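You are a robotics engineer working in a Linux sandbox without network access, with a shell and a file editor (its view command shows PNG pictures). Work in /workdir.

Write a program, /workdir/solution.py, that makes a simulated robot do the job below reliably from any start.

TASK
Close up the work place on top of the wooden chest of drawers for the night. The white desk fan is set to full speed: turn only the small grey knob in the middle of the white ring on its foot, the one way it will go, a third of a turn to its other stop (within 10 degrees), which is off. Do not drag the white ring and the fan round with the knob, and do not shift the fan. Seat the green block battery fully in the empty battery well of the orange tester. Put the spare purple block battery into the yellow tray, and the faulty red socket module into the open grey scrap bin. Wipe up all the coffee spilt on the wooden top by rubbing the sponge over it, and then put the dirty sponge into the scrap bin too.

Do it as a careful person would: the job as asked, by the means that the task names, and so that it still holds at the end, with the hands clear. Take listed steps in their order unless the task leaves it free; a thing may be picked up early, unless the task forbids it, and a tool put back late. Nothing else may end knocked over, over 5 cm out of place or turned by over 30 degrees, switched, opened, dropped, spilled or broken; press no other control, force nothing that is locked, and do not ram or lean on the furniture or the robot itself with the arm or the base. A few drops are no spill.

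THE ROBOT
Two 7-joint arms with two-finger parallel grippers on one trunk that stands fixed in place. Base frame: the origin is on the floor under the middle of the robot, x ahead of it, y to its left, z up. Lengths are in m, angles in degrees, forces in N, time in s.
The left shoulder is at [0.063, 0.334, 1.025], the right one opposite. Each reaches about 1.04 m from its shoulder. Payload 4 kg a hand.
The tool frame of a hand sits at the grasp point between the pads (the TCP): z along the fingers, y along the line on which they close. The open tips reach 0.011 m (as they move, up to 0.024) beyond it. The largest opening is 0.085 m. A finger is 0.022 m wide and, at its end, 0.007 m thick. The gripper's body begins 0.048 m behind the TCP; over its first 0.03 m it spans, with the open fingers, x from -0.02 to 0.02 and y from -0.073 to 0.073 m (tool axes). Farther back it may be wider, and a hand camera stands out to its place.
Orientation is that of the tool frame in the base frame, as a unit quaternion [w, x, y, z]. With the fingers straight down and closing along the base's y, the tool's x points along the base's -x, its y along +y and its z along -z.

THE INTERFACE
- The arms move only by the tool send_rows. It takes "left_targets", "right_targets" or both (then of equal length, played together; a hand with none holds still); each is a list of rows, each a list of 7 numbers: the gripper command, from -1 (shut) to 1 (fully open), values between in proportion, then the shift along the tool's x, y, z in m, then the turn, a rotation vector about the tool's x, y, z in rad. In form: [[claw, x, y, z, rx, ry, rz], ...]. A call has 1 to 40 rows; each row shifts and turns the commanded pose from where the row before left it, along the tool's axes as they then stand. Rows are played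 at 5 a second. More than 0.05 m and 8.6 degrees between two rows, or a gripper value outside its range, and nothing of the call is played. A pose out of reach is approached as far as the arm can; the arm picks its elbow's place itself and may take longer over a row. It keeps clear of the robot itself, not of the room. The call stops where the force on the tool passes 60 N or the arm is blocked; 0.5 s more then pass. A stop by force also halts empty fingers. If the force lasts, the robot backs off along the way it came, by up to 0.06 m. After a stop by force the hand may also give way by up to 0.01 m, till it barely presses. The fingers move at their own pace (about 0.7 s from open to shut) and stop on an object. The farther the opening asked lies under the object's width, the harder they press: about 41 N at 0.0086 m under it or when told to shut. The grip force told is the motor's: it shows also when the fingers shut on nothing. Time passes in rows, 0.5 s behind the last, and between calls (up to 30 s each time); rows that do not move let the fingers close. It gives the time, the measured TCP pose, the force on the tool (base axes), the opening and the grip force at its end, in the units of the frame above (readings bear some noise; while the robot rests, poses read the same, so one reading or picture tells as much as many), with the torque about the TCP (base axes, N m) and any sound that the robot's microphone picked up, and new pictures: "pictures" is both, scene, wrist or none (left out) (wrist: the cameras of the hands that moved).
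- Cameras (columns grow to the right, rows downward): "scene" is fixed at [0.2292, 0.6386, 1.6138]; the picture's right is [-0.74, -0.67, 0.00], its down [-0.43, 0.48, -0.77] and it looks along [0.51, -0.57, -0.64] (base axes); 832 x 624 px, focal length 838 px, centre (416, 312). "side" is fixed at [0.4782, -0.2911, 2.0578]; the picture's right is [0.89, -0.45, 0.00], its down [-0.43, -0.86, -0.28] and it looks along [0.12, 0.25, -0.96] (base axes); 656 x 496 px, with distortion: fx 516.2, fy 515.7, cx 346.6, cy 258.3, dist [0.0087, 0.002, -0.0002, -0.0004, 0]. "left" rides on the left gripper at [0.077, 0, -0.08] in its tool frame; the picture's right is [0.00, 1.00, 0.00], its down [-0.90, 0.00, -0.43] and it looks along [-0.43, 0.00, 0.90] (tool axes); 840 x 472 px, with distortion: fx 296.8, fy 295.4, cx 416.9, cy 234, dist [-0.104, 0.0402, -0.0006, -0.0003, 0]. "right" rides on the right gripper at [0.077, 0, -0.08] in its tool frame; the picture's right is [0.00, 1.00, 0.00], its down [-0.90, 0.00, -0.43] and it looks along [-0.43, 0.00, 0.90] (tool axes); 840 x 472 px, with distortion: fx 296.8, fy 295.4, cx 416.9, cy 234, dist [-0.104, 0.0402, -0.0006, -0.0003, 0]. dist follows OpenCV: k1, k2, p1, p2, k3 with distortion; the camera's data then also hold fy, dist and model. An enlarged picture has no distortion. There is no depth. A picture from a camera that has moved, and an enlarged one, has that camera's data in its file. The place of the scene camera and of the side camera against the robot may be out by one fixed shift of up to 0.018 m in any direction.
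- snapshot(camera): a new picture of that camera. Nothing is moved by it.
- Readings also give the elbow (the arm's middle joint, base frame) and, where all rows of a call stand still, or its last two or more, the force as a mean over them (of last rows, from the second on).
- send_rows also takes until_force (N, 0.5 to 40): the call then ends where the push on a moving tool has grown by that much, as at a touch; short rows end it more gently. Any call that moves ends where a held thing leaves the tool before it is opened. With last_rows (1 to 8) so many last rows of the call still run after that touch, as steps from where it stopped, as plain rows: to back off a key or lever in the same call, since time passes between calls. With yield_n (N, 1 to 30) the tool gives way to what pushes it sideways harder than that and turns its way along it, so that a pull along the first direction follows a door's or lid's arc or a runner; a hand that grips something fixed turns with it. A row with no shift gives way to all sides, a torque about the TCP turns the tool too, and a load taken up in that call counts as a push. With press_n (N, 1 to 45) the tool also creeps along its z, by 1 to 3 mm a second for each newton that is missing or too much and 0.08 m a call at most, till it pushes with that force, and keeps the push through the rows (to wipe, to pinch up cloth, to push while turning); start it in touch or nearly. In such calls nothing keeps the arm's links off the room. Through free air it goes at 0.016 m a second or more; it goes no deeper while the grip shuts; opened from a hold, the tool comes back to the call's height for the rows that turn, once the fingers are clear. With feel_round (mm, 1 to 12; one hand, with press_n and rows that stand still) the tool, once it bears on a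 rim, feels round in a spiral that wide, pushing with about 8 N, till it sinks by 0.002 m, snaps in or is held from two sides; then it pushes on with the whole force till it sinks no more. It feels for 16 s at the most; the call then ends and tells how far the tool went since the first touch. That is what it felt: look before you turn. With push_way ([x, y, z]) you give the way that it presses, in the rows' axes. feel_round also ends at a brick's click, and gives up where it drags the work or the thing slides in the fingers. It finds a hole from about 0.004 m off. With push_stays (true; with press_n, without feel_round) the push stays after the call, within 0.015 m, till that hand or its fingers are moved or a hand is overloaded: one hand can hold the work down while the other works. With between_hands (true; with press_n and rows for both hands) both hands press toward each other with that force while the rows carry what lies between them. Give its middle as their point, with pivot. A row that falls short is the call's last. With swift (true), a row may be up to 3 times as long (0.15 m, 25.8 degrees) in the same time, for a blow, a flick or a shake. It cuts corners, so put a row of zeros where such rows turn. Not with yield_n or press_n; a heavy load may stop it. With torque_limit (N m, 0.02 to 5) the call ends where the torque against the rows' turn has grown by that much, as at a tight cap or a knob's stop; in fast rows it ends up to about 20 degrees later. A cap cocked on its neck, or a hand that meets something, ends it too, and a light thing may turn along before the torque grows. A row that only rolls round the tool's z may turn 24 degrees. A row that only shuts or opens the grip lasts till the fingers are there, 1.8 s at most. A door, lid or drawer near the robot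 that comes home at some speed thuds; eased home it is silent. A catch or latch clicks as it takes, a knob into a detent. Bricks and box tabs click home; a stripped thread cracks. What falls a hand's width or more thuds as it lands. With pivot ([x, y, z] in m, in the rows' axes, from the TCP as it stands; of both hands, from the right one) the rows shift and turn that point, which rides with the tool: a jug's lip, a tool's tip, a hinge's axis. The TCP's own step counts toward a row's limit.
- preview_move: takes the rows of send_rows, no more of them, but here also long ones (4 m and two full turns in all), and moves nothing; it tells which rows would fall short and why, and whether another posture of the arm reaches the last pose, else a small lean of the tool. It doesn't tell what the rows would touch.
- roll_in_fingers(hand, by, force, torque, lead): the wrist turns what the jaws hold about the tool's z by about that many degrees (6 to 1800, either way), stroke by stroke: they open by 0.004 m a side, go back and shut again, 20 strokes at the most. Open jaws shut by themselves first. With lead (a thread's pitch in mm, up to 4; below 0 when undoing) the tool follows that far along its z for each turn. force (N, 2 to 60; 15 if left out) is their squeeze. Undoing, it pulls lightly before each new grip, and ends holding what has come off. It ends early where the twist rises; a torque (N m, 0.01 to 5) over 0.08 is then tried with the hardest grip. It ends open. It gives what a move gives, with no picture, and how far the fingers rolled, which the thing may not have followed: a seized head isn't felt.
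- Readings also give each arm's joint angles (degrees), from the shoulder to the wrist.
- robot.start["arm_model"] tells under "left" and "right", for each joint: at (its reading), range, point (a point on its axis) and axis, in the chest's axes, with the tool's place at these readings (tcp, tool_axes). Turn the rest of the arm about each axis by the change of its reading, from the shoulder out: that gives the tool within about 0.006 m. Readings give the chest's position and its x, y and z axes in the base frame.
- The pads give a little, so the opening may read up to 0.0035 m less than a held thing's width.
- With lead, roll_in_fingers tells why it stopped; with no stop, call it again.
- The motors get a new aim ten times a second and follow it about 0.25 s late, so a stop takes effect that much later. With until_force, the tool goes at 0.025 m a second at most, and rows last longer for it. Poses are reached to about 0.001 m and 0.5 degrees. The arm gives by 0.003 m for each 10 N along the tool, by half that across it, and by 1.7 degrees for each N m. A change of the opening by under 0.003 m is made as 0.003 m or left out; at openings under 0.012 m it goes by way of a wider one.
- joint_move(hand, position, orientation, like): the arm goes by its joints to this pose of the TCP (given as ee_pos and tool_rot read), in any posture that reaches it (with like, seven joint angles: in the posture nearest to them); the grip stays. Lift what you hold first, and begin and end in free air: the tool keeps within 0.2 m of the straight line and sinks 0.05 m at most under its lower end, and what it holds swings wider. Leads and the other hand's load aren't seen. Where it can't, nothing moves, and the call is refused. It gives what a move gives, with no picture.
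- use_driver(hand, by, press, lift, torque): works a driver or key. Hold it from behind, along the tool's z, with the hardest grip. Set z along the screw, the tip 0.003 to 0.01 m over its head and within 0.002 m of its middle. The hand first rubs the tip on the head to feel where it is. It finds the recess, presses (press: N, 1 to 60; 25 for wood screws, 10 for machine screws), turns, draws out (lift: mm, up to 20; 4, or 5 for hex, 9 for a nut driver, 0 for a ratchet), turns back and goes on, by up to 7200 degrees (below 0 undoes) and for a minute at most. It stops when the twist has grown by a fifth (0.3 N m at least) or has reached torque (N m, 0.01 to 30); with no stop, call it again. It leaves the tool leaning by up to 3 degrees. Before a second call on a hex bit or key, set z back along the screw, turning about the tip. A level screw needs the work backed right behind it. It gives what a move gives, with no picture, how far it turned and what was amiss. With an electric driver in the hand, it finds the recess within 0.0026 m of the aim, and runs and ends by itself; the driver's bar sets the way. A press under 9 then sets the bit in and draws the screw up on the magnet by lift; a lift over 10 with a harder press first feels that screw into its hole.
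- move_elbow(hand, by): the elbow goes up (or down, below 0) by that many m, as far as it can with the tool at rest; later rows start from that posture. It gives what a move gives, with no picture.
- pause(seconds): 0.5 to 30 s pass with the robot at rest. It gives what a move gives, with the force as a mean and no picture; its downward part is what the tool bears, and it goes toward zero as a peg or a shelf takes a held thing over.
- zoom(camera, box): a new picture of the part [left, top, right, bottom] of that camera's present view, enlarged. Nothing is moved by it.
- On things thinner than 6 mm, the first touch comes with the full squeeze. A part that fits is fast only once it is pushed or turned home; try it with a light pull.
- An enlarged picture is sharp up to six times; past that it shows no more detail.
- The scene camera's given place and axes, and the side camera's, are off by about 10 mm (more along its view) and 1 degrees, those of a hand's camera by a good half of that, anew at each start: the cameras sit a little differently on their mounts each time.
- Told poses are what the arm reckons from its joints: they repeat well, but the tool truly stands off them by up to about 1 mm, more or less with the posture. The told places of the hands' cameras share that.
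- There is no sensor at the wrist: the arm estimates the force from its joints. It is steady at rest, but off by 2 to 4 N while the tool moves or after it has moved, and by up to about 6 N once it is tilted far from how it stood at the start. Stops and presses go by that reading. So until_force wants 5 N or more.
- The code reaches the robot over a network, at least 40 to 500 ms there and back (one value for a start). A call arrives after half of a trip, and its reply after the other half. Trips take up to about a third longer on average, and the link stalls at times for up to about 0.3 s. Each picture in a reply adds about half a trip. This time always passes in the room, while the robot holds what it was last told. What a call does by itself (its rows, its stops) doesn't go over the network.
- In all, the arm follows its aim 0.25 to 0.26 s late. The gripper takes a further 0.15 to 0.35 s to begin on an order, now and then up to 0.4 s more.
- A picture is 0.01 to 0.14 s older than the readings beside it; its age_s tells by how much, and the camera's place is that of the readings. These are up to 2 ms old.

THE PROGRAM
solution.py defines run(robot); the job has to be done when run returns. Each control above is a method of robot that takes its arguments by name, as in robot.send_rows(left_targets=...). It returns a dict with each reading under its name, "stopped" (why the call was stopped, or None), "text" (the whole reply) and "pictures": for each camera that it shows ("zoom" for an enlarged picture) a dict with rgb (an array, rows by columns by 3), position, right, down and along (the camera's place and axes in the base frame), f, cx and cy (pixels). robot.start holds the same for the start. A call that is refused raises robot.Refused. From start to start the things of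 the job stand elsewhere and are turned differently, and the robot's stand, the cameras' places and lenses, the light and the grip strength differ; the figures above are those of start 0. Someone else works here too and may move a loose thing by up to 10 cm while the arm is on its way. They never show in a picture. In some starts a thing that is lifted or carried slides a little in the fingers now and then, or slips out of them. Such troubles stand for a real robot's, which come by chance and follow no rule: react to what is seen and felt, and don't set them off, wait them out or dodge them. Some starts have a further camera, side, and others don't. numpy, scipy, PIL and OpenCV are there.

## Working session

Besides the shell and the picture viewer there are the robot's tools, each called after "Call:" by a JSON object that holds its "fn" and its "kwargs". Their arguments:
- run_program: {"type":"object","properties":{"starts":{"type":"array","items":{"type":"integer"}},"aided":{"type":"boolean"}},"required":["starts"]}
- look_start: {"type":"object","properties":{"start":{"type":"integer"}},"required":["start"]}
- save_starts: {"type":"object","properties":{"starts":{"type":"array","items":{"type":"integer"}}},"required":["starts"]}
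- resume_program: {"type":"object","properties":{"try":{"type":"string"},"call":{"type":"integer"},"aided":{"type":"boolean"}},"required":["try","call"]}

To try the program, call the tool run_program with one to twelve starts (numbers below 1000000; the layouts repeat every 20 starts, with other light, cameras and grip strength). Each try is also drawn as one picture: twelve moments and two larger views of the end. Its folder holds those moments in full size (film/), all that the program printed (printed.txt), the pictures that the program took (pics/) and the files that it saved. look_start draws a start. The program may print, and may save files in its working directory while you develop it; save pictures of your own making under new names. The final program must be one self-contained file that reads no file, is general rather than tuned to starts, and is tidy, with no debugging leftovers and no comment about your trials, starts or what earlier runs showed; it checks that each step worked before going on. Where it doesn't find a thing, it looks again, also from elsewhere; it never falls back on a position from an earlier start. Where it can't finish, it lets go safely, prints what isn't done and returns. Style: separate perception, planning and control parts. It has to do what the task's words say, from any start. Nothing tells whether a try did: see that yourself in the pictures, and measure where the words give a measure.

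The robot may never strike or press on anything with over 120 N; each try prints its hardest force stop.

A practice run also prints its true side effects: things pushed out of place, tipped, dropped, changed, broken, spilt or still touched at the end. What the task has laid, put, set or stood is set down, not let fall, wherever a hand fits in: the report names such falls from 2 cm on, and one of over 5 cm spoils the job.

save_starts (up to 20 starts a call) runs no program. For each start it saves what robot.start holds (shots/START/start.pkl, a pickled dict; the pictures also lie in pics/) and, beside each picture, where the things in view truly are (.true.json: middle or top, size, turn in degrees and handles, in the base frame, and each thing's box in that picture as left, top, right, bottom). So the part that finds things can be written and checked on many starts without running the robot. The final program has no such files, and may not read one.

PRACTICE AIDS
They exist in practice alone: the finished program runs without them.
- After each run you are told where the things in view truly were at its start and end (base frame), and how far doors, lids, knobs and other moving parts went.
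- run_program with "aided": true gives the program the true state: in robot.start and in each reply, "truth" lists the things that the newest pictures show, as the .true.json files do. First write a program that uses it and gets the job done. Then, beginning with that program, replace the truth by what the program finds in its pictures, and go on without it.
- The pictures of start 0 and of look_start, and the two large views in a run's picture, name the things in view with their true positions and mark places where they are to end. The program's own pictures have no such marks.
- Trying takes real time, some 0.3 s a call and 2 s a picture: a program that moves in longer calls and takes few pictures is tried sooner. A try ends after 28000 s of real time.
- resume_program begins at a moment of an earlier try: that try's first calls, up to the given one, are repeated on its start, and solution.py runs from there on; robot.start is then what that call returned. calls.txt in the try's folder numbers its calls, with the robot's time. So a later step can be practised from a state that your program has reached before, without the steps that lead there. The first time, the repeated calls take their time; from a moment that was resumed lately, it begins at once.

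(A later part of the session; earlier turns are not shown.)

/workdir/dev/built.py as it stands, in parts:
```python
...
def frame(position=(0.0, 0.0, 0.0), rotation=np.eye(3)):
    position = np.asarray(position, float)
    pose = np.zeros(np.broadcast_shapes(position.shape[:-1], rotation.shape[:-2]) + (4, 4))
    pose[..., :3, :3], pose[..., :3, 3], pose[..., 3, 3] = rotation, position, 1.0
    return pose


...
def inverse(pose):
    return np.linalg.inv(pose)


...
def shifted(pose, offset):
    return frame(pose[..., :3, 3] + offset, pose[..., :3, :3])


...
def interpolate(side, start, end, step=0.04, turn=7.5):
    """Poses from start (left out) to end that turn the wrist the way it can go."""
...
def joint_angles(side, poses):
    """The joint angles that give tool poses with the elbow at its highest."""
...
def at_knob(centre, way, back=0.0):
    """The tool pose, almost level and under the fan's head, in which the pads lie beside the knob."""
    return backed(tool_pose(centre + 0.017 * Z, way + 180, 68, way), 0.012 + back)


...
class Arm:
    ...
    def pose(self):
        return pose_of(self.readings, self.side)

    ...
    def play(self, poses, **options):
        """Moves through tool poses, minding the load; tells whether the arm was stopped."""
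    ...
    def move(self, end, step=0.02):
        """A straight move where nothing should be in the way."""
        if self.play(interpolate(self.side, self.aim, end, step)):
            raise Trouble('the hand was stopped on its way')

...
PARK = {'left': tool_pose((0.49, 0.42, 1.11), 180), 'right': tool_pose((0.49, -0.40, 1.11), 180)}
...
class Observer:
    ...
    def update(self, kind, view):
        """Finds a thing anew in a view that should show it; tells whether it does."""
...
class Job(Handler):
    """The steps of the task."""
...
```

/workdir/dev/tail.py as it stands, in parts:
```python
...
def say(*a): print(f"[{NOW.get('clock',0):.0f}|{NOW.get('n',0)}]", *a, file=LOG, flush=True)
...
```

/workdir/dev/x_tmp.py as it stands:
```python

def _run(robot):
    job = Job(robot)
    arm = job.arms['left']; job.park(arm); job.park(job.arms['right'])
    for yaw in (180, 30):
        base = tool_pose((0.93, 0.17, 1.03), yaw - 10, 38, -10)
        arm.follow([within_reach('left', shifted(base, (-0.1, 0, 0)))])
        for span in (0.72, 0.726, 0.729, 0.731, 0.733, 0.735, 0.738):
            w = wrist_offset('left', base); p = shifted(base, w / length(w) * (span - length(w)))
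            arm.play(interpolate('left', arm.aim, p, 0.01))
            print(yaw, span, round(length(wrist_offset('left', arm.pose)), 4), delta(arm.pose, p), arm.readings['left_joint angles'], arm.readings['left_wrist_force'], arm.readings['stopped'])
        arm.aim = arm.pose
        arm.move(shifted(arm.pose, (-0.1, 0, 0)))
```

View /workdir/view/m.png

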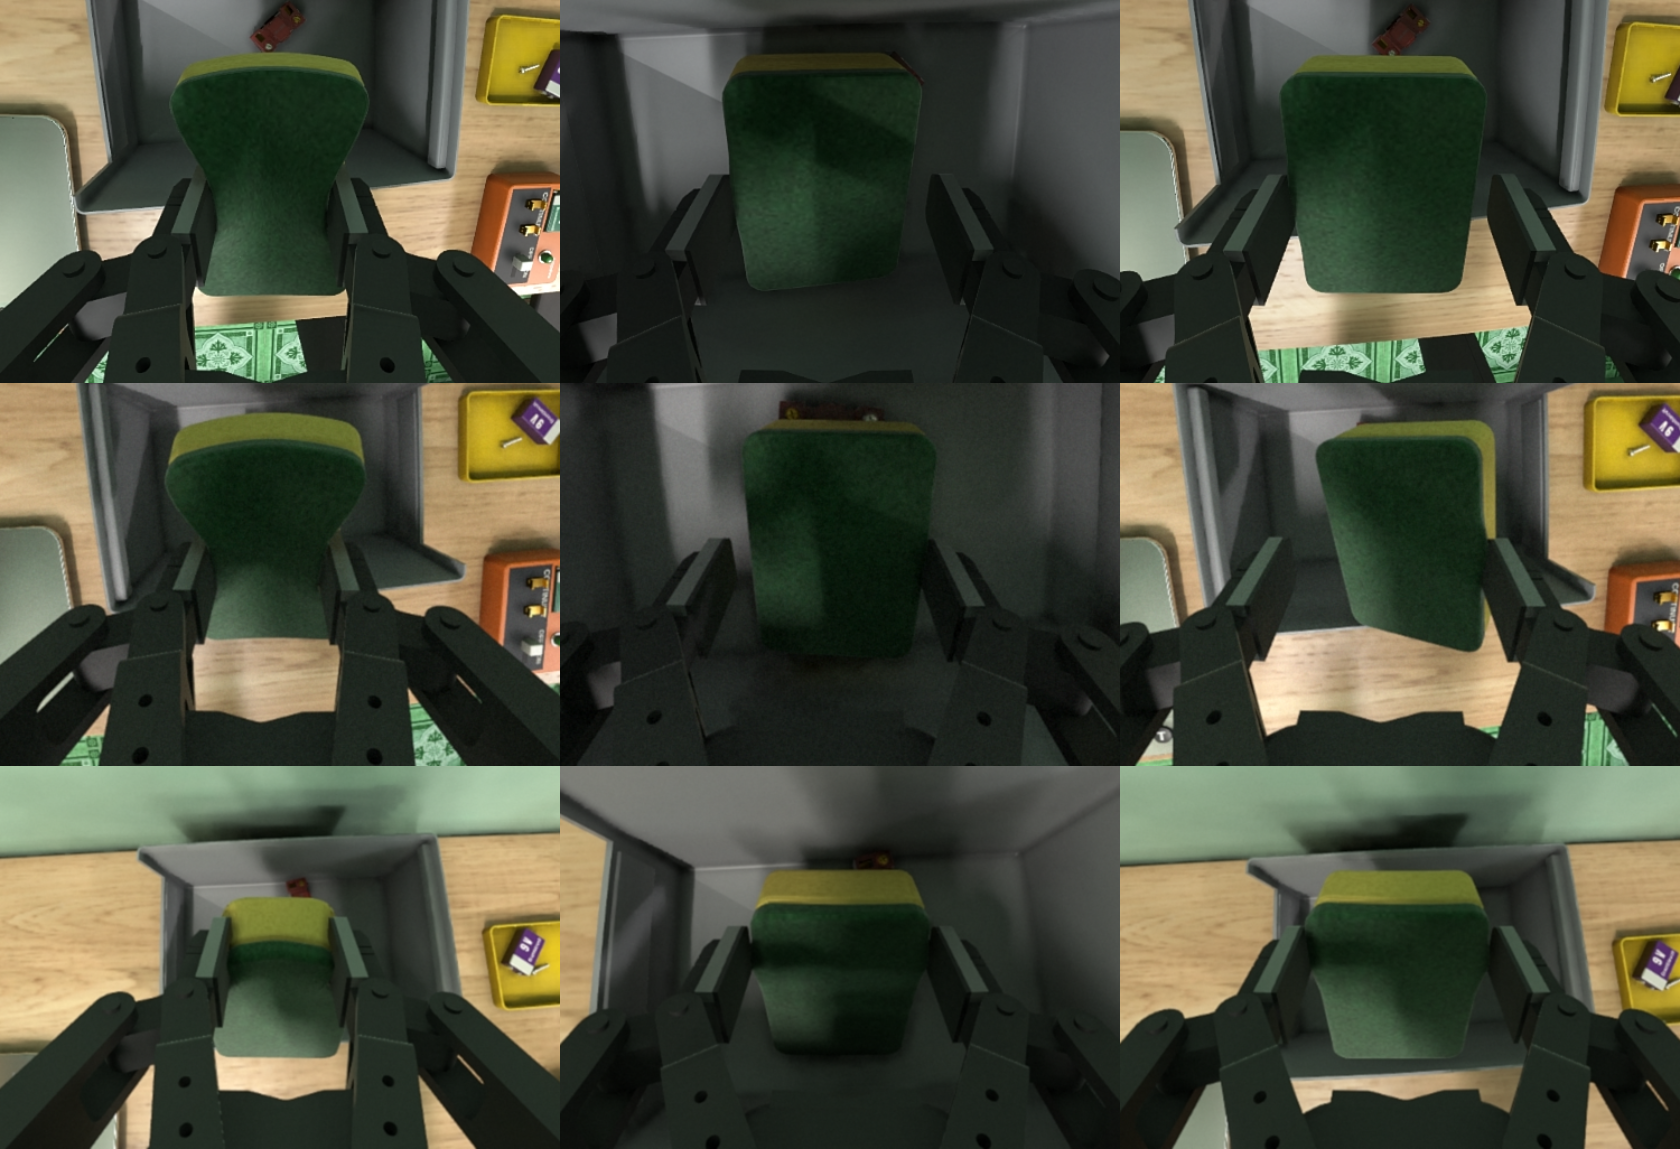

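```bash
cd /workdir && sed -n 256,691p src/c_planning.py
```

```text
@dataclass
class Grasp:
    """A way to hold a thing: its pose in the tool frame, and its width between the pads."""
    held: np.ndarray
    width: float
    cost: float
    side: str = None
    skew: float = 0.0
    room: float = FINGER_ROOM

    def tool(self, pose):
        """Where the hand takes a thing; closing turns the thing by the skew."""
        return turned(pose, self.skew) @ inverse(self.held)

    def made(self, tool, pose):
        """The grasp that comes about where the fingers close on a thing and centre it."""
        return replace(self, held=frame((inverse(tool) @ pose)[:3, 3] * (1, 0, 1), self.held[:3, :3]))


@dataclass
class Release:
    """Where the hand lets go, and where it comes from and goes back to."""
    pose: np.ndarray
    entry: np.ndarray
    cost: float
    fall: float = 0.0


@dataclass
class Transfer:
    grasp: Grasp
    release: Release
    goal: object

    @property
    def cost(self):
        return self.grasp.cost + self.release.cost

    @property
    def place(self):
        return self.release.pose @ self.grasp.held


def grip_opening(kind, width):
    """The opening at which a thing of some width is held."""
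    return 0.62 * width if kind is SPONGE else width


def grasps_of(kind, pose, gaps=(0.004,), pitches=(0, 15, 30, 45, 60), shares=(0, 0.5, 1)):
    """Grasps on a resting thing; the fingertips stay a gap above its underside."""
    size, up = np.array(kind.size), np.abs(pose[2, :3]).argmax()
    pad = np.array(list(itertools.product(np.arange(-0.01, 0.011, 0.002), [0], -np.arange(0.001, 0.036, 0.002))))
    grasps = []
    for closing, along in itertools.permutations(set(range(3)) - {up}):
        width, slack = size[closing], size[along] / 2 - 0.009
        if width > 0.065:
            continue
        tip = fingertip(grip_opening(kind, width))
        for sign, gap, pitch, share in itertools.product(
                (-1, 1), gaps, {s * p for p in pitches for s in (-1, 1)},
                {s * p for p in shares for s in (-1, 1)} if slack > 0.008 else [0]):
            across = sign * pose[:3, closing]
            rotation = np.column_stack([np.cross(across, -Z), across, -Z]) @ spin(Y, pitch)
            rise = gap + 0.011 * abs(rotation[2, 0]) - 0.006 * rotation[2, 2] - size[up] / 2
            point = pose[:3, 3] + share * slack * pose[:3, along] + rise * Z
            held = inverse(frame(point - (tip - 0.006) * rotation[:, 2], rotation)) @ pose
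            touching = (np.abs(carry(inverse(held), pad + tip * Z)) < size / 2).all(axis=1).sum() * 4e-6
            deepest = carry(held, box_corners(-size / 2, size / 2))[:, 2].min()
            if touching > 0.9e-4 and deepest > -0.04 and rotation[2, 0] > -0.55:
                cost = (0.005 * (pitch / 60) ** 2 + 0.003 * abs(share) + 0.008 * (width > size[along])
                        + 0.006 * max(-rotation[2, 0], 0))
                grasps.append(Grasp(held, width, cost + 20 * max(2.4e-4 - touching, 0),
                                    room=0.014 if kind is SPONGE else FINGER_ROOM))
    return sorted(grasps, key=lambda grasp: grasp.cost)


def lift_way(tool):
    """The way out of a grasp: back along the fingers, and more upward the flatter they lie."""
    return np.array([*(-tool[:2, 2] * min(-2 * tool[2, 2], 1.0)), max(-tool[2, 2], 0.5)])


def working_spheres(kind, width, room):
    """The hand opened some room wider than a thing, and its tips once they have closed on it."""
    closed = hand_spheres(grip_opening(kind, width))
    return np.vstack([hand_spheres(min(width + room, FULL_OPENING)), closed[closed[:, 2] > closed[:, 2].max() - 0.008]])


def take_costs(side, kind, poses, grasps, scene):
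    """The cost of each grasp (columns) on a thing at each of some poses (rows)."""
    tools = poses[:, None] @ inverse(np.array([grasp.held for grasp in grasps]))
    flat, solids = tools.reshape(-1, 4, 4), scene.solids([kind])
    cost = np.maximum(strain(side, flat), strain(side, backed(flat, 0.03))).reshape(tools.shape[:2])
    cost[~np.isfinite(strain(side, within_reach(side, backed(flat, HOVER)))).reshape(cost.shape)] = np.inf
    widths = np.array([grasp.width for grasp in grasps])
    for width in set(widths):
        spheres = working_spheres(kind, width, grasps[0].room)
        for back in (0.0, 0.015, 0.035, HOVER):
            alive = np.isfinite(cost) & (widths == width)
            cost[alive] += tightness(clearance(backed(tools[alive], back), spheres, solids, 0.006)) / (1 + 99 * back)
    return cost + scene.misgivings(tools) + [grasp.cost for grasp in grasps]


def flat_releases(goal, side, grasps, places, place_costs, scene, rise):
    """For each grasp, the best of some places to lay the thing down in, coming from above."""
    releases, solids = [], scene.solids([goal.kind])
    for grasp in grasps:
        tools = places @ inverse(grasp.held)
        cost = place_costs + scene.misgivings(tools) + np.maximum(strain(side, tools), strain(side, shifted(tools, rise * Z)))
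        best = np.argsort(cost)[:40]
        best = best[np.isfinite(cost[best])]
        spheres = working_spheres(goal.kind, grasp.width, goal.room)
        for share in (0.0, 0.4, 1.0):
            cost[best] += tightness(clearance(shifted(tools[best], share * rise * Z), spheres, solids, 0.006)) / 2
            best = best[np.isfinite(cost[best])]
        k = best[cost[best].argmin()] if len(best) else None
        releases.append(None if k is None else Release(tools[k], shifted(tools[k], rise * Z), cost[k]))
    return releases


def lying(kind, grasps_from, xs, ys, level, yaws):
    """Poses of a thing that rests on the same face as in another pose."""
    x, y, yaw = (values.ravel() for values in np.meshgrid(xs, ys, yaws))
    rise = np.abs(grasps_from[2, :3]) @ kind.size / 2
    return frame(np.column_stack([x, y, np.full(len(x), level + rise)]), spin(Z, yaw) @ grasps_from[:3, :3])


def toppling(kind, places, pose):
    """Poses on an edge, between a pose and some flat places, from which a thing falls onto these."""
    tilted = places @ frame(rotation=spin(np.cross(pose[2, :3], places[:, 2, :3]), 40.0))
    return shifted(tilted, (np.abs(tilted[:, 2:3, :3]) @ kind.size - kind.size[2]) / 2 * Z)


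def settled(kind, pose):
    """The pose in which a thing comes to rest that is let go on an edge."""
    axis = np.abs(pose[2, :3]).argmax()
    rotation = Rotation.align_vectors([Z], [np.sign(pose[2, axis]) * pose[:3, axis]])[0].as_matrix() @ pose[:3, :3]
    return frame(pose[:3, 3] + (kind.size[axis] - np.abs(pose[2, :3]) @ kind.size) / 2 * Z, rotation)


class Goal:
    """Where a thing is to go: the grasps that suit it, and how it is let go there."""
    container, room, stand_off = None, RELEASE_ROOM, 0.06

    def __init__(self, kind):
        self.kind = kind

    def leeway(self, release):
        """How far above its release the hand may let go if it meets something on the way."""
        return 0.014

    def grasps(self, pose):
        return grasps_of(self.kind, pose)

    def releases(self, side, grasps, pose, scene):
        raise NotImplementedError


class IntoWell(Goal):
    container, room = TESTER, 0.006

    def grasps(self, pose):
        grasps = grasps_of(self.kind, pose, (0.0095,), (0, 7, 14), (0,)) if abs(pose[2, 2]) > 0.9 else []
        return [replace(grasp, cost=grasp.cost + 0.01 * (grasp.held[0, 0] > 0))
                for grasp in grasps if grasp.width == self.kind.size[1]]

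    def releases(self, side, grasps, pose, scene):
        rises = np.arange(0.007, 0.012, 0.0005)
        places = scene.poses[TESTER] @ WELL @ frame(rises[:, None] * Z, spin(X, 180.0 * (pose[2, 2] < 0)))
        return flat_releases(self, side, grasps, places, 0.9 * (rises - 0.009), scene, 0.025)


def way_into_well(well, place, sideways):
    """Poses of the battery that dip its flat end into the well, push it to the wall and level it."""
    edge = frame(np.array(BATTERY_SIZE) * (0.5, 0, -0.5))
    rim, flip = TESTER.size[2] - WELL_FLOOR, frame(rotation=well[:3, :3].T @ place[:3, :3])
    stages = [(-0.0025, rim + 0.004, 7.0), (-0.0025, rim - 0.003, 7.0), (0.0035, rim - 0.003, 7.0),
              (0.003, (place - well)[2, 3], 0.0)]
    return [well @ edge @ frame((ahead, sideways, rise), spin(Y, tilt)) @ inverse(edge) @ flip
            for ahead, rise, tilt in stages]


class IntoTray(Goal):
    container = TRAY

    def releases(self, side, grasps, pose, scene):
        tray = scene.poses[TRAY]
        places = tray @ lying(self.kind, pose, np.arange(-0.042, 0.043, 0.006), np.arange(-0.024, 0.025, 0.006),
                              TRAY_FLOOR - TRAY.size[2] / 2, np.arange(0.0, 360.0, 15.0))
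        beside = walls(tray, (*TRAY.size[:2], 0.1), (0.003, 0.003), 0.003)
        beside += [Solid(place, (*size[:2], 0.1), 0.003) for place, size in scene.tray_contents]
        room = clearance(places, box_spheres(frame(), self.kind.size), beside, 0.01)
        return flat_releases(self, side, grasps, places[room > 0], 0.5 * (0.01 - room[room > 0]), scene, 0.03)


class OntoTable(Goal):
    """A free spot of the top, where a thing is laid down to be taken anew."""

    def __init__(self, kind, places, costs):
        super().__init__(kind)
        self.places, self.costs = places, costs

    def releases(self, side, grasps, pose, scene):
        return flat_releases(self, side, grasps, self.places, self.costs, scene, 0.04)


class IntoBin(Goal):
    container, stand_off = BIN, 0.02

    def leeway(self, release):
        return max(0.042 - release.fall, 0.006)

    def releases(self, side, grasps, pose, scene):
        """Lowers the hand in many stances, then in more stances around the best of them."""
        random, solids, container = np.random.default_rng(0), scene.solids([self.kind, 'fan']), scene.poses[BIN]
        azimuth = heading(container[:3, 3] - SHOULDER[side])
        releases = [None] * len(grasps)
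        for width in {grasp.width for grasp in grasps}:
            group = [k for k, grasp in enumerate(grasps) if grasp.width == width]
            spheres = working_spheres(self.kind, width, self.room)
            stances = random.uniform((-0.06, -0.085, 0, 0, azimuth - 50), (0.06, 0.085, 360, 55, azimuth + 50), (6000, 5))
            for scatter in (1.0, 0.7, 0.4, 0.2, 0.1, 0.0):
                stances, deepest, efforts = self.lower(side, stances, spheres, solids, container)
                if not len(stances):
                    break
                seeds = []
                for k in group:
                    tools, entries, costs, falls = self.let_go(side, deepest, grasps[k], container)
                    costs += efforts + scene.misgivings(tools)
                    n = costs.argmin()
                    if costs[n] < (releases[k].cost if releases[k] else np.inf):
                        releases[k] = Release(tools[n], entries[n], costs[n], falls[n])
                    seeds += [(costs[m] + grasps[k].cost, m) for m in np.argsort(costs)[:2]]
                chosen = stances[list(dict.fromkeys(m for _, m in sorted(seeds)))[:24]]
                noise = random.normal(0, scatter, (30, len(chosen), 5)) * (0.01, 0.02, 15, 5, 12)
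                stances = np.vstack([chosen, *(chosen + noise)])
        return releases

    @staticmethod
    def lower(side, stances, spheres, solids, container):
        """How deep the hand gets in each stance: x and y in the bin, yaw, lean and its heading."""
        tools = tool_pose(carry(container, np.pad(stances[:, :2], ((0, 0), (0, 1)))), *stances[:, 2:].T)
        usable = np.isfinite(strain(side, shifted(tools, -0.03 * Z)))
        stances, tools = stances[usable], shifted(tools[usable], 0.1 * Z)
        moving, steps = np.arange(len(tools)), np.zeros(len(tools))
        for _ in range(14):
            room = clearance(tools[moving], spheres, solids, 0.04)
            moving, room = moving[room > 0.0005], room[room > 0.0005]
            tools[moving, 2, 3] -= np.maximum(room, 0.002)
            steps[moving] += 1
        effort = np.where(steps > 0, strain(side, tools), np.inf)
        return stances[np.isfinite(effort)], tools[np.isfinite(effort)], effort[np.isfinite(effort)]

    def let_go(self, side, deepest, grasp, container):
        """For each stance: the poses to let go in and to come from, the cost, and how far the thing sinks.

        Where it would sink far, the hand uses up its margin from the rim.
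        """
        floor, rim = container[2, 3] - BIN.size[2] / 2 + BIN_FLOOR, container[2, 3] + BIN.size[2] / 2
        lowest = hull_of(deepest @ grasp.held, self.kind.size)[..., 2:].min(axis=1)
        tools = shifted(deepest, np.maximum(floor + 0.002 - lowest, 0) * Z)
        entries = within_reach(side, shifted(deepest, (rim + 0.02 - lowest) * Z))
        corners, way = hull_of(tools @ grasp.held, self.kind.size), (entries - tools)[:, None, :3, 3]
        at_rim = corners + np.maximum(rim - corners[..., 2:], 0) / np.maximum(way[..., 2:], 1e-3) * way
        room = (BIN_INSIDE - np.abs(carry(inverse(container), np.hstack([corners, at_rim]))[..., :2])).min(axis=(1, 2))
        fall = corners[..., 2].mean(axis=1) - floor - min(self.kind.size) / 2
        cost = tightness(room - 0.002) + 0.5 * fall + 1.5 * np.maximum(fall - 0.015, 0)
        cost[length(wrist_offset(side, tools)) > REACH] = np.inf
        further = np.clip((fall - 0.028) / 2, 0, 0.005)
        return shifted(tools, -further[:, None] * Z), entries, cost, fall - further


class ForWiping(Goal):
    """The sponge is taken by its middle, so that it can be pressed flat on the top."""

    def grasps(self, pose):
        return grasps_of(self.kind, pose, (0.009,), (0, 12, 24), (0,)) if abs(pose[2, 0]) < 0.1 else []

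    def releases(self, side, grasps, pose, scene):
        releases, wet = [], scene.coffee[::4]
        for grasp in grasps:
            strokes, left = plan_strokes(side, grasp, pose, wet, scene, 0.014)
            cost = 0.1 * left / len(wet) + 0.002 * len(strokes)
            releases.append(Release(strokes[0][0], shifted(strokes[0][0], 0.03 * Z), cost) if strokes else None)
        return releases


def plan_strokes(side, grasp, pose, wet, scene, step=0.007):
    """Straight strokes (pairs of tool poses) that rub over wet points; also how many stay wet."""
    table, solids = scene.table, scene.solids([SPONGE, 'table'])
    spheres = np.vstack([hand_spheres(grip_opening(SPONGE, grasp.width)), box_spheres(grasp.held, SPONGE.size)])
    stance = spin(Z, -heading(pose[:, 0])) @ pose[:3, :3]
    half = np.abs(stance) @ SPONGE.size / 2
    rubbing = half[:2] * (0.8, 0.63)
    lanes = []
    for yaw in range(0, 360, 30):
        axes = spin(Z, yaw)
        local = wet @ axes
        us, vs = (np.arange(local[:, k].min() - 0.03, local[:, k].max() + 0.031, step) for k in (0, 1))
        cells = np.stack(np.meshgrid(us, vs, [table.height + half[2]], indexing='ij'), -1)[:, :, 0]
        tools = frame(cells @ axes.T, axes @ stance) @ inverse(grasp.held)
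        free = np.isfinite(strain(side, shifted(tools, 0.03 * Z).reshape(-1, 4, 4))).reshape(cells.shape[:2])
        free &= (cells @ axes.T)[..., 0] > table.low[0] + 0.025
        free[free] = clearance(shifted(tools[free], -0.003 * Z), spheres, solids, 0.008) > 0.005
        for way in (0, 1):
            for row in range(free.shape[1 - way]):
                line = np.take(free, row, axis=1 - way)
                edges = np.flatnonzero(np.diff(np.pad(line, 1).astype(int))).reshape(-1, 2)
                for first, last in edges[np.diff(edges)[:, 0] * step > 0.025]:
                    run = np.take(cells, row, axis=1 - way)[first:last]
                    offset = np.abs(local[:, :2] - np.clip(local, run[0], run[-1])[:, :2])
                    lanes.append(((offset < rubbing).all(axis=1), local[:, way], run[:, way],
                                  np.take(tools, row, axis=1 - way)[first:last], rubbing[way], offset[:, 1 - way]))
    strokes, left = [], np.ones(len(wet), bool)
    while lanes and left.any() and len(strokes) < 6:
        def worth(lane):
            turning = abs(winding(side, lane[3][0]) - winding(side, strokes[-1][0])) if strokes else 0.0
            gained = (1 - 4 * lane[5])[lane[0] & left].sum()
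            return gained * (1 - turning / 400) * (1 - min(30 * strain(side, lane[3][0]), 0.5))
        covered, position, run, tools, span, _ = max(
            sorted(lanes, key=lambda lane: -(lane[0] & left).sum())[:150], key=worth)
        if not (covered & left).any():
            break
        ends = position[covered & left].min() - 1.2 * span, position[covered & left].max() + 1.2 * span
        first, last = (np.abs(run - end).argmin() for end in ends)
        strokes.append((tools[first], tools[last]))
        left &= ~covered
    return strokes, left.sum()


def ways_to_take(kind, pose, grasps, scene):
    """The grasps that either hand can make on a resting thing, the cheapest first.

    Only where there is none does the hand open less, or come askew.
    """
    ways = []
    for skew, narrow in itertools.product((0, 12, 24), (False, True)) if grasps else ():
        tried = [replace(grasp, room=0.009, cost=grasp.cost + 0.006) for grasp in grasps] if narrow else grasps
        for side, turn in itertools.product(SIDES, {-skew, skew}):
            costs = take_costs(side, kind, turned(pose, turn)[None], tried, scene)[0] + 0.001 * skew
            ways += [replace(grasp, cost=cost, side=side, skew=turn) for grasp, cost in zip(tried, costs) if cost < np.inf]
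        if ways:
            break
    return sorted(ways, key=lambda grasp: grasp.cost)


def transfers(goal, grasps, pose, scene):
    """How each of some grasps brings a thing to a goal, the cheapest first."""
    found = []
    for side in SIDES:
        own = [grasp for grasp in grasps if grasp.side == side]
        found += [Transfer(grasp, release, goal)
                  for grasp, release in zip(own, goal.releases(side, own, pose, scene) if own else ()) if release]
    return sorted(found, key=lambda transfer: transfer.cost)


def free_places(kind, near, scene):
    """Poses in which a thing lies flat on the top with room around it, and dry."""
    table, solids = scene.table, scene.solids([kind, 'table'])
    xs, ys = table.low[0] + np.arange(0.06, 0.27, 0.035), np.arange(table.low[1] + 0.2, table.high[1] - 0.2, 0.035)
    spots = lying(kind, frame(), xs, ys, table.height, [0.0])
    room = clearance(spots, np.array([[0, 0, 0, kind.size[0] / 2]]), solids, 0.05)
    if len(scene.coffee):
        apart = length(spots[:, None, :2, 3] - scene.coffee[::3, :2]).min(axis=1)
        room = np.minimum(room, 4 * (apart - kind.size[0] / 2 - 0.005))
    order = np.argsort(-np.minimum(room, 0.04) + 0.03 * length(spots[:, :3, 3] - near))
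    chosen = []
    for k in order[room[order] > 0.008]:
        if all(length(spots[k, :3, 3] - other[:3, 3]) > 0.06 for other in chosen):
            chosen.append(spots[k])
    return np.array([spot @ upright(0, 0, 0, yaw) for spot in chosen[:8] for yaw in range(0, 360, 20)]).reshape(-1, 4, 4)


def set_downs(kind, rested, scene, grasps):
    """Transfers that lay a thing on a free spot, on the face on which it rested."""
    places = free_places(kind, rested[:3, 3], scene)
    rise = np.abs(rested[2, :3]) @ kind.size / 2 - kind.size[2] / 2
    return transfers(OntoTable(kind, places @ frame(rise * Z, rested[:3, :3]), 0.0), grasps, rested, scene)


def plan_set_down(kind, rested, scene, grasp):
    found = set_downs(kind, rested, scene, [grasp])
    if not found:
        raise Trouble(f'no place was found to lay the {kind.name} down')
    return found[0]


def plan_transfer(goal, pose, scene, holding=None, may_regrasp=True):
    """Brings a thing to its goal, or first to a free spot where it can be taken better.

    pose tells how the thing rests, or rested before it was taken with the grasp in holding.
    """
    def options(grasps):
        return [replace(holding, cost=0.0)] if holding else ways_to_take(kind, pose, grasps, scene)

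    kind = goal.kind
    direct = transfers(goal, options(goal.grasps(pose)), pose, scene)[:1]
    if direct and (not may_regrasp or direct[0].cost < REGRASP_COST):
        return direct[0]
    flat = pose if abs(pose[2, 2]) > 0.9 else upright(*pose[:3, 3])
    ideal = transfers(goal, [replace(grasp, side=side) for grasp in goal.grasps(flat) for side in SIDES], flat, scene)[:12]
    places = free_places(kind, pose[:3, 3], scene) @ frame(rotation=spin(X, 180.0 * (flat[2, 2] < 0)))
    staged = []
    if ideal and len(places):
        onward = np.min([take_costs(way.grasp.side, kind, places, [way.grasp], scene)[:, 0]
                         + way.release.cost for way in ideal], axis=0)
        grasps = grasps_of(kind, pose, (0.004, 0.008))
        if flat is not pose:
            places = toppling(kind, np.vstack([places, places @ frame(rotation=spin(X, 180.0))]), pose)
            onward = np.concatenate([onward, onward + REGRASP_COST])
            grasps = [grasp for grasp in grasps if (places @ inverse(grasp.held))[:, 2, 2].min() < -0.75]
        staged = transfers(OntoTable(kind, places, onward + REGRASP_COST), options(grasps)[:40], pose, scene)
    found = direct + staged or set_downs(kind, pose, scene, options(grasps_of(kind, pose))[:10])
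    return min(found, key=lambda transfer: transfer.cost, default=None)


# ---- Touching and turning ----

def plan_touches(points, scene):
    """The hand, and its poses, whose shut fingertips touch two points with one edge."""
    options, spheres = [], hand_spheres(0.0)
    for side, half_turn, pitch in itertools.product(SIDES, (0, 180), (-16, -8, 8, 16)):
        rotation = spin(Z, heading(points[1] - points[0]) + half_turn) @ FINGERS_DOWN @ spin(Y, pitch)
        edge = rotation @ (-0.011 * np.sign(rotation[2, 0]), 0.0, fingertip(0.0))
        tools = frame(points - edge, rotation)
        raised = shifted(tools, 0.022 * Z)
        cost = np.maximum(strain(side, tools), strain(side, raised)).max() + 2e-4 * abs(pitch)
        options.append((cost + tightness(clearance(shifted(tools, 0.005 * Z), spheres, scene.solids([GREEN]))).max(), side, tools))
    cost, side, tools = min(options, key=lambda option: option[0])
    if cost == np.inf:
        raise Trouble('the battery in the well cannot be reached')
    return side, tools


def at_knob(centre, way, back=0.0):
    """The tool pose, almost level and under the fan's head, in which the pads lie beside the knob."""
    return backed(tool_pose(centre + 0.017 * Z, way + 180, 68, way), 0.012 + back)
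```

```bash
cd /workdir && cat dev/x_res.py dev/make.sh && cat > dev/x_k.py <<'E'

def _run(robot):
    job = Job(robot); arm = job.arms['right']; arm.asked = 0.0545
    centre = np.array([0.7479, -0.4162, 0.876]); first = -45.5
    back = at_knob(centre, first + 58.5, 0.05); goal = at_knob(centre, first, 0.05)
    def rows(poses):
        steps = inverse(np.vstack([arm.aim[None], poses[:-1]])) @ poses
        return np.column_stack([np.full(len(poses), 0.27), steps[:, :3, 3], Rotation.from_matrix(steps[:, :3, :3]).as_rotvec()]).tolist()
    r = robot.r.preview_move(right_targets=rows(interpolate('right', arm.aim, goal, 0.04, 7.0))); print({k: v for k, v in r.items() if k != 'pictures'})
    r = robot.r.preview_move(right_targets=rows(interpolate('right', arm.aim, shifted(goal, 0.5 * X), 0.04, 7.0))); print(r['text'])
    print(joint_angles('right', interpolate('right', arm.aim, goal, 0.04, 7.0)).round())
    for turn in (2.5,):
        say('turn', turn)
        poses = interpolate('right', arm.aim, goal, 0.04, turn)
        arm.play(poses)
        arm.readings.update(robot.move_elbow(hand='right', by=0.5)); arm.aim = arm.pose
        arm.play([at_knob(centre, first + a, 0.05) for a in np.linspace(0, 58.5, 21)[1:]])
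        arm.readings.update(robot.move_elbow(hand='right', by=0.5)); arm.aim = arm.pose
    say('arc')
    arm.play([at_knob(centre, first + a, 0.05) for a in np.linspace(58.5, 0, 21)[1:]])
    arm.readings.update(robot.move_elbow(hand='right', by=0.5)); arm.aim = arm.pose
    arm.play([at_knob(centre, first + a, 0.05) for a in np.linspace(0, 58.5, 21)[1:]])
    arm.readings.update(robot.move_elbow(hand='right', by=0.5)); arm.aim = arm.pose
    say('pieces')
    for k in range(3):
        arm.play([at_knob(centre, first + a, 0.05) for a in np.linspace(58.5 - 19.5 * k, 39 - 19.5 * k, 5)[1:]])
        arm.readings.update(robot.move_elbow(hand='right', by=0.5)); arm.aim = arm.pose
E
cat dev/x_k.py dev/x_res.py > dev/x_tmp.py; dev/make.sh dev/x_tmp.py
```

```text
_run0 = run
def run(robot):
    robot.start['pictures'] = {h: robot.snapshot(camera=h)['pictures'][h] for h in SIDES}
    _run0(robot)
#!/bin/bash
cd /workdir
if [ "$1" = final ]; then cat src/*.py | grep -v '^\s*say(' > solution.py; else cat src/*.py dev/tail.py $1 > solution.py; fi
python3 -c "import ast;ast.parse(open('solution.py').read())" && python3 -m pyflakes solution.py 2>/dev/null; wc -l solution.py
2513 solution.py
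```

Call:
{"fn": "resume_program", "kwargs": {"try": "022_start190", "call": 37, "aided": true}}

```text
start 190: the program ran to its end; ended at 89 s after 6 calls; force stops 0; side effects: sponge was laid on the spill, not wiped over it; picture: runs/023_start190/film.png
truly, at the start (base frame, m): desk fan speed dial middle [0.747, -0.413, 0.887], turned to 120.0 degrees (shut 0.0, open 120.0); block battery middle [0.633, 0.011, 0.848], turned 98.0 degrees; battery well top [0.731, -0.115, 0.86], turned 180.0 degrees; block battery middle [0.616, -0.376, 0.848], turned -53.0 degrees; parts tray middle [0.89, -0.07, 0.848], turned -90.0 degrees; socket module middle [0.812, 0.146, 0.849], turned -151.0 degrees; scrap bin middle [0.93, 0.21, 0.902], turned 180.0 degrees; sponge middle [0.643, 0.263, 0.856]
truly, at the end (base frame, m): desk fan speed dial middle [0.747, -0.413, 0.887], turned to 60.1 degrees (shut 0.0, open 120.0); block battery middle [0.633, 0.011, 0.848], turned 98.0 degrees; battery well top [0.731, -0.115, 0.86], turned 180.0 degrees; block battery middle [0.616, -0.376, 0.848], turned -53.0 degrees; parts tray middle [0.89, -0.07, 0.848], turned -90.0 degrees; socket module middle [0.812, 0.146, 0.849], turned -151.0 degrees; scrap bin middle [0.93, 0.21, 0.902], turned 180.0 degrees; sponge middle [0.643, 0.263, 0.856]; desk fan middle [0.815, -0.432, 1.039], turned -105.0 degrees; desk fan vanes middle [0.774, -0.421, 1.105], turned to 426938.5 degrees (shut 0.0, open 180.0); top right drawer unit drawer middle [0.747, -0.294, 0.675], slid to 0.0 (shut 0.0, open 0.353); desk fan cord middle [0.967, -0.278, 0.864]; kitchen scale tare button middle [0.634, 0.415, 0.859], slid to -0.0 (shut 0.0, open 0.002); continuity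 tester middle [0.7, -0.09, 0.861], turned 180.0 degrees; tester switch middle [0.674, -0.074, 0.881], slid to 0.0 (shut 0.0, open 0.016); kitchen scale middle [0.72, 0.47, 0.849], turned -90.0 degrees
truly, parts that move: desk fan speed dial turns from 0 (shut) to 120 (open) degrees: 120 at the start, 60.1 to 120 on the way, 60.1 at the end; desk fan vanes turns from 0 (shut) to 180 (open) degrees: 103722 at the start, 103722 to 426938 on the way, 426938 at the end; tester switch slides from 0 (shut) to 16 (open) mm: 0 at the start, 0 to 0 on the way, 0 at the end; kitchen scale tare button slides from 0 (shut) to 2 (open) mm: -0 at the start, -0 to -0 on the way, -0 at the end; top left drawer unit drawer slides from 0 (shut) to 353 (open) mm: 0 at the start, 0 to 0 on the way, 0 at the end; top right drawer unit drawer slides from 0 (shut) to 353 (open) mm: 0 at the start, 0 to 0 on the way, 0 at the end
t': [0.8, -0.428, 1.105], 'now': 405290.1, 'shut_open': [0.0, 180.0]}, {'name': 'top right drawer unit drawer', 'centre': [0.747, -0.294, 0.675], 'handles': [[0.574, -0.142, 0.705], [0.574, -0.446, 0.705]], 'moves': 'slides', 'axis': [-1.0, 0.0, 0.0], 'now': 0.0, 'shut_open': [0.0, 0.353]}, {'name': 'kitchen scale tare button', 'centre': [0.634, 0.415, 0.859], 'handles': [[0.634, 0.415, 0.861]], 'moves': 'slides', 'axis': [0.0, 0.0, -1.0], 'now': -0.0, 'shut_open': [0.0, 0.002]}, {'name': 'desk fan cord', 'centre': [0.967, -0.278, 0.864], 'corners': [[0.887, -0.451, 0.852], [1.027, -0.184, 0.899], [1.024, -0.183, 0.87], [0.887, -0.451, 0.852]], 'top_z': 0.97}, {'name': 'continuity tester', 'centre': [0.7, -0.09, 0.861], 'size': [0.13, 0.096, 0.043], 'yaw': 180.0, 'tilt': 0, 'foot_top_z': [0.84, 0.883]}, {'name': 'kitchen scale', 'centre': [0.72, 0.47, 0.849], 'size':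 [0.17, 0.22, 0.018], 'yaw': -90.0, 'tilt': 0, 'foot_top_z': [0.84, 0.858]}, {'name': 'tester switch', 'centre': [0.674, -0.074, 0.881], 'moves': 'slides', 'axis': [-1.0, 0.0, 0.0], 'now': 0.0, 'shut_open': [0.0, 0.016]}]}
right hand would fall short: row 10, 11, 12, 13, 14 (row 10: the arm is stretched; short by 0.03 m and 3.0 degrees; no clear posture reaches the last pose from here)
[[ -22.   41.    0.  119. -142.   50.  167.]
 [ -18.   40.    0.  120. -149.   46.  168.]
 [ -15.   38.    0.  121. -158.   42.  171.]
 [ -11.   37.    0.  121. -169.   39.  174.]
 [  -7.   37.    0.  120.  180.   37.  180.]
 [  -3.   37.    0.  120.  168.   36. -174.]
 [   0.   37.    0.  118.  155.   36. -168.]
 [   4.   38.    0.  117.  143.   37. -162.]
 [   7.   39.    0.  115.  133.   39. -157.]
 [  10.   40.    0.  113.  124.   42. -153.]
 [  13.   42.    0.  110.  116.   46. -150.]
 [  16.   44.    0.  107.  109.   50. -149.]
 [  18.   46.    0.  104.  104.   54. -148.]
 [  20.   49.    0.  101.  100.   59. -148.]]
        ~~~~^^^^^^^^^^^^^^
  File "solution.py", line 2497, in _run
    arm.readings.update(robot.move_elbow(hand='right', by=0.5)); arm.aim = arm.pose
                        ~~~~~~~~~~~~~~~~^^^^^^^^^^^^^^^^^^^^^^
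  File "solution.py", line 2455, in call
    rep = getattr(s.r, name)(**k); NOW['clock'] = rep.get('clock', NOW.get('clock', 0)); note_truth(rep)
           ~~~~~~~~~~~~^^
Refused: 0.5 is not a number from -0.4 to 0.4
```

```bash
cd /workdir && head -c 700 runs/023_start190/printed.txt; echo; cat runs/023_start190/log.txt | head -3 | cut -c1-150; sed -i "s/by=0.5/by=0.4/g; /preview_move/d; /joint_angles/d" dev/x_k.py; cat dev/x_k.py dev/x_res.py > dev/x_tmp.py; dev/make.sh dev/x_tmp.py
```

```text
{'stopped': None, 'text': 'every row is in reach', 'every row is in reach': '', 'truth': [{'name': 'desk fan speed dial', 'centre': [0.747, -0.413, 0.887], 'handles': [[0.747, -0.413, 0.886]], 'moves': 'turns', 'axis': [0.0, 0.0, -1.0], 'pivot': [0.747, -0.413, 0.876], 'now': 60.2, 'shut_open': [0.0, 120.0]}, {'name': 'block battery', 'centre': [0.633, 0.011, 0.848], 'size': [0.048, 0.026, 0.017], 'yaw': 98.0, 'tilt': 0, 'foot_top_z': [0.84, 0.857]}, {'name': 'battery well', 'top': [0.731, -0.115, 0.86], 'size': [0.05, 0.03], 'yaw': 180.0}, {'name': 'block battery', 'centre': [0.616, -0.376, 0.848], 'size': [0.048, 0.026, 0.017], 'yaw': -53.0, 'tilt': 0, 'foot_top_z': [0.84, 0.857]}, {'name'
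[0|0] turn 2.5
[89|1]    . send r 39 [ 0.7081 -0.3754  0.9167] [  51   59   52  103 -102  -21   33] [3.7, -0.1, -0.8] 0.0548 0.1 
[89|2] Traceback (most recent call last):
2510 solution.py
```

Call:
{"fn": "resume_program", "kwargs": {"try": "022_start190", "call": 37}}

```text
start 190: the program ran to its end; ended at 115 s after 16 calls; force stops 0; side effects: sponge was laid on the spill, not wiped over it; picture: runs/024_start190/film.png
truly, at the start (base frame, m): desk fan speed dial middle [0.747, -0.413, 0.887], turned to 120.0 degrees (shut 0.0, open 120.0); block battery middle [0.633, 0.011, 0.848], turned 98.0 degrees; battery well top [0.731, -0.115, 0.86], turned 180.0 degrees; block battery middle [0.616, -0.376, 0.848], turned -53.0 degrees; parts tray middle [0.89, -0.07, 0.848], turned -90.0 degrees; socket module middle [0.812, 0.146, 0.849], turned -151.0 degrees; scrap bin middle [0.93, 0.21, 0.902], turned 180.0 degrees; sponge middle [0.643, 0.263, 0.856]
truly, at the end (base frame, m): desk fan speed dial middle [0.747, -0.413, 0.887], turned to 60.0 degrees (shut 0.0, open 120.0); block battery middle [0.633, 0.011, 0.848], turned 98.0 degrees; battery well top [0.731, -0.115, 0.86], turned 180.0 degrees; block battery middle [0.616, -0.376, 0.848], turned -53.0 degrees; parts tray middle [0.89, -0.07, 0.848], turned -90.0 degrees; socket module middle [0.812, 0.146, 0.849], turned -151.0 degrees; scrap bin middle [0.93, 0.21, 0.902], turned 180.0 degrees; sponge middle [0.643, 0.263, 0.856]; desk fan middle [0.815, -0.432, 1.039], turned -105.0 degrees; desk fan vanes middle [0.774, -0.421, 1.105], turned to 491314.4 degrees (shut 0.0, open 180.0); top right drawer unit drawer middle [0.747, -0.294, 0.675], slid to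 0.0 (shut 0.0, open 0.353); desk fan cord middle [0.967, -0.278, 0.864]; kitchen scale tare button middle [0.634, 0.415, 0.859], slid to -0.0 (shut 0.0, open 0.002); continuity tester middle [0.7, -0.09, 0.861], turned 180.0 degrees; tester switch middle [0.674, -0.074, 0.881], slid to 0.0 (shut 0.0, open 0.016); kitchen scale middle [0.72, 0.47, 0.849], turned -90.0 degrees
truly, parts that move: desk fan speed dial turns from 0 (shut) to 120 (open) degrees: 120 at the start, 60 to 120 on the way, 60 at the end; desk fan vanes turns from 0 (shut) to 180 (open) degrees: 404211 at the start, 404211 to 491314 on the way, 491314 at the end; top right drawer unit drawer slides from 0 (shut) to 353 (open) mm: 0 at the start, 0 to 0 on the way, 0 at the end; kitchen scale tare button slides from 0 (shut) to 2 (open) mm: -0 at the start, -0 to -0 on the way, -0 at the end; tester switch slides from 0 (shut) to 16 (open) mm: 0 at the start, 0 to 0 on the way, 0 at the end
```

```bash
cd /workdir && cut -c1-130 runs/024_start190/log.txt
```

```text
[0|0] turn 2.5
[89|1]    . send r 39 [ 0.7083 -0.3754  0.9164] [  50   59   51  102 -103  -22   35] [3.5, 2.6, -0.1] 0.0548 0.0 
[91|2]    . move r 0 [ 0.708  -0.3755  0.9167] [ 29  49  15 102 -84 -49  31] [4.8, 0.0, 0.2] 0.0548 0.1 
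[96|3]    . send r 20 [ 0.6925 -0.4282  0.9161] [-22  43   4 118  45 -56 -16] [4.2, 0.9, -1.0] 0.0548 0.0 
[97|4]    . move r 0 [ 0.6924 -0.4285  0.9158] [-22  43   4 118  45 -56 -16] [4.7, 0.5, -0.4] 0.0548 0.1 
[97|4] arc
[101|5]    . send r 20 [ 0.7076 -0.3758  0.9159] [ 30  49  16 102 -85 -48  30] [4.9, -0.9, -0.8] 0.0548 0.0 
[102|6]    . move r 0 [ 0.7079 -0.3761  0.9162] [ 24  48   7 102 -82 -54  31] [4.3, -0.6, -0.9] 0.0548 0.0 
[107|7]    . send r 20 [ 0.6925 -0.4284  0.9149] [-26  44  -2 118  44 -53 -12] [3.7, 1.4, 0.8] 0.0548 0.0 
[108|8]    . move r 0 [ 0.6924 -0.4282  0.9146] [-26  44  -2 118  44 -53 -12] [2.8, 1.7, 0.1] 0.0548 0.1 
[108|8] pieces
[109|9]    . send r 4 [ 0.6905 -0.4104  0.917 ] [ -7  41   1 126   2 -55  -2] [4.7, 0.7, -1.0] 0.0548 0.0 
[110|10]    . move r 0 [ 0.6904 -0.41    0.9168] [ -7  42   1 126   2 -55  -1] [4.4, 0.3, -0.3] 0.0548 0.0 
[112|11]    . send r 4 [ 0.6962 -0.3906  0.9161] [ 13  43   6 119 -40 -52   9] [4.7, -0.3, -3.0] 0.0548 0.0 
[113|12]    . move r 0 [ 0.6962 -0.3904  0.9158] [ 14  43   6 119 -41 -52   9] [4.3, 0.4, -2.2] 0.0548 0.0 
[114|13]    . send r 4 [ 0.7074 -0.3756  0.9158] [ 25  49   9 102 -82 -53  31] [4.8, 0.4, -0.5] 0.0548 0.2 
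[115|14]    . move r 0 [ 0.7074 -0.3753  0.9158] [ 26  49   9 102 -82 -53  31] [4.2, -0.3, -0.9] 0.0548 0.1 
[115|14] real 56 cpu 0
```

```bash
cd /workdir && cat > dev/x_k.py <<'E'

def _run(robot):
    job = Job(robot); arm = job.arms['right']
    def jm(pose):
        q = Rotation.from_matrix(pose[:3, :3]).as_quat()
        try:
            r = robot.joint_move(hand='right', position=pose[:3, 3].tolist(), orientation=[q[3], *q[:3]], like=joint_angles('right', pose).tolist())
            arm.readings.update(r); arm.aim = arm.pose; say(r['text'][:200]); return True
        except robot.Refused as e: say('refused', e)
    arm.move(frame((0.45, -0.40, 1.11), arm.aim[:3, :3]), 0.03)
    jm(PARK['right']) or jm(arm.aim)
E
cat dev/x_k.py dev/x_res.py > dev/x_tmp.py; dev/make.sh dev/x_tmp.py
```

```text
2497 solution.py
```

Call:
{"fn": "resume_program", "kwargs": {"try": "022_start190", "call": 54}}

```text
start 190: the program ran to its end; ended at 129 s after 4 calls; force stops 0; side effects: sponge was laid on the spill, not wiped over it; picture: runs/025_start190/film.png
truly, at the start (base frame, m): desk fan speed dial middle [0.747, -0.413, 0.887], turned to 120.0 degrees (shut 0.0, open 120.0); block battery middle [0.633, 0.011, 0.848], turned 98.0 degrees; battery well top [0.731, -0.115, 0.86], turned 180.0 degrees; block battery middle [0.616, -0.376, 0.848], turned -53.0 degrees; parts tray middle [0.89, -0.07, 0.848], turned -90.0 degrees; socket module middle [0.812, 0.146, 0.849], turned -151.0 degrees; scrap bin middle [0.93, 0.21, 0.902], turned 180.0 degrees; sponge middle [0.643, 0.263, 0.856]
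truly, at the end (base frame, m): desk fan speed dial middle [0.747, -0.413, 0.887], turned to 0.0 degrees (shut 0.0, open 120.0); block battery middle [0.633, 0.011, 0.848], turned 98.0 degrees; battery well top [0.731, -0.115, 0.86], turned 180.0 degrees; block battery middle [0.616, -0.376, 0.848], turned -53.0 degrees; parts tray middle [0.89, -0.07, 0.848], turned -90.0 degrees; socket module middle [0.812, 0.146, 0.849], turned -151.0 degrees; scrap bin middle [0.93, 0.21, 0.902], turned 180.0 degrees; sponge middle [0.643, 0.263, 0.856]; desk fan vanes middle [0.774, -0.421, 1.105], turned to 446970.0 degrees (shut 0.0, open 180.0); kitchen scale tare button middle [0.634, 0.415, 0.859], slid to -0.0 (shut 0.0, open 0.002); kitchen scale middle [0.72, 0.47, 0.849], turned -90.0 degrees; desk fan middle [0.814, -0.432, 1.039], turned -105.0 degrees; tester switch middle [0.674, -0.074, 0.881], slid to 0.0 (shut 0.0, open 0.016)
truly, parts that move: desk fan speed dial turns from 0 (shut) to 120 (open) degrees: 120 at the start, -0 to 120 on the way, 0 at the end; desk fan vanes turns from 0 (shut) to 180 (open) degrees: 404211 at the start, 404211 to 446970 on the way, 446970 at the end; top right drawer unit drawer slides from 0 (shut) to 353 (open) mm: 0 at the start, 0 to 0 on the way, 0 at the end; kitchen scale tare button slides from 0 (shut) to 2 (open) mm: -0 at the start, -0 to -0 on the way, -0 at the end; tester switch slides from 0 (shut) to 16 (open) mm: 0 at the start, 0 to 0 on the way, 0 at the end
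```

```bash
cd /workdir && cut -c1-330 runs/025_start190/log.txt
```

```text
[119|1]    . send r 6 [ 0.4492 -0.399   1.1097] [  78   27  125  107  140  -72 -132] [3.4, 0.4, -1.2] 0.0852 0.0 
[129|2]    . join r 0 [ 0.4895 -0.4     1.1099] [-9 17  1 75  0 88  9] [1.5, 0.1, 1.3] 0.0852 0.1 
[129|2] clock: 129.0
left_ee_pos: [0.4903, 0.4196, 1.1098]
left_tool_rot: [0.001, 1.0, 0.002, -0.003]
left_wrist_force: [1.1, -0.8, -0.5]
left_wrist_torque: [0.05, 0.42, -0.05]
left_gripper_width: 0.0852
left
[129|2] real 20 cpu 0
```

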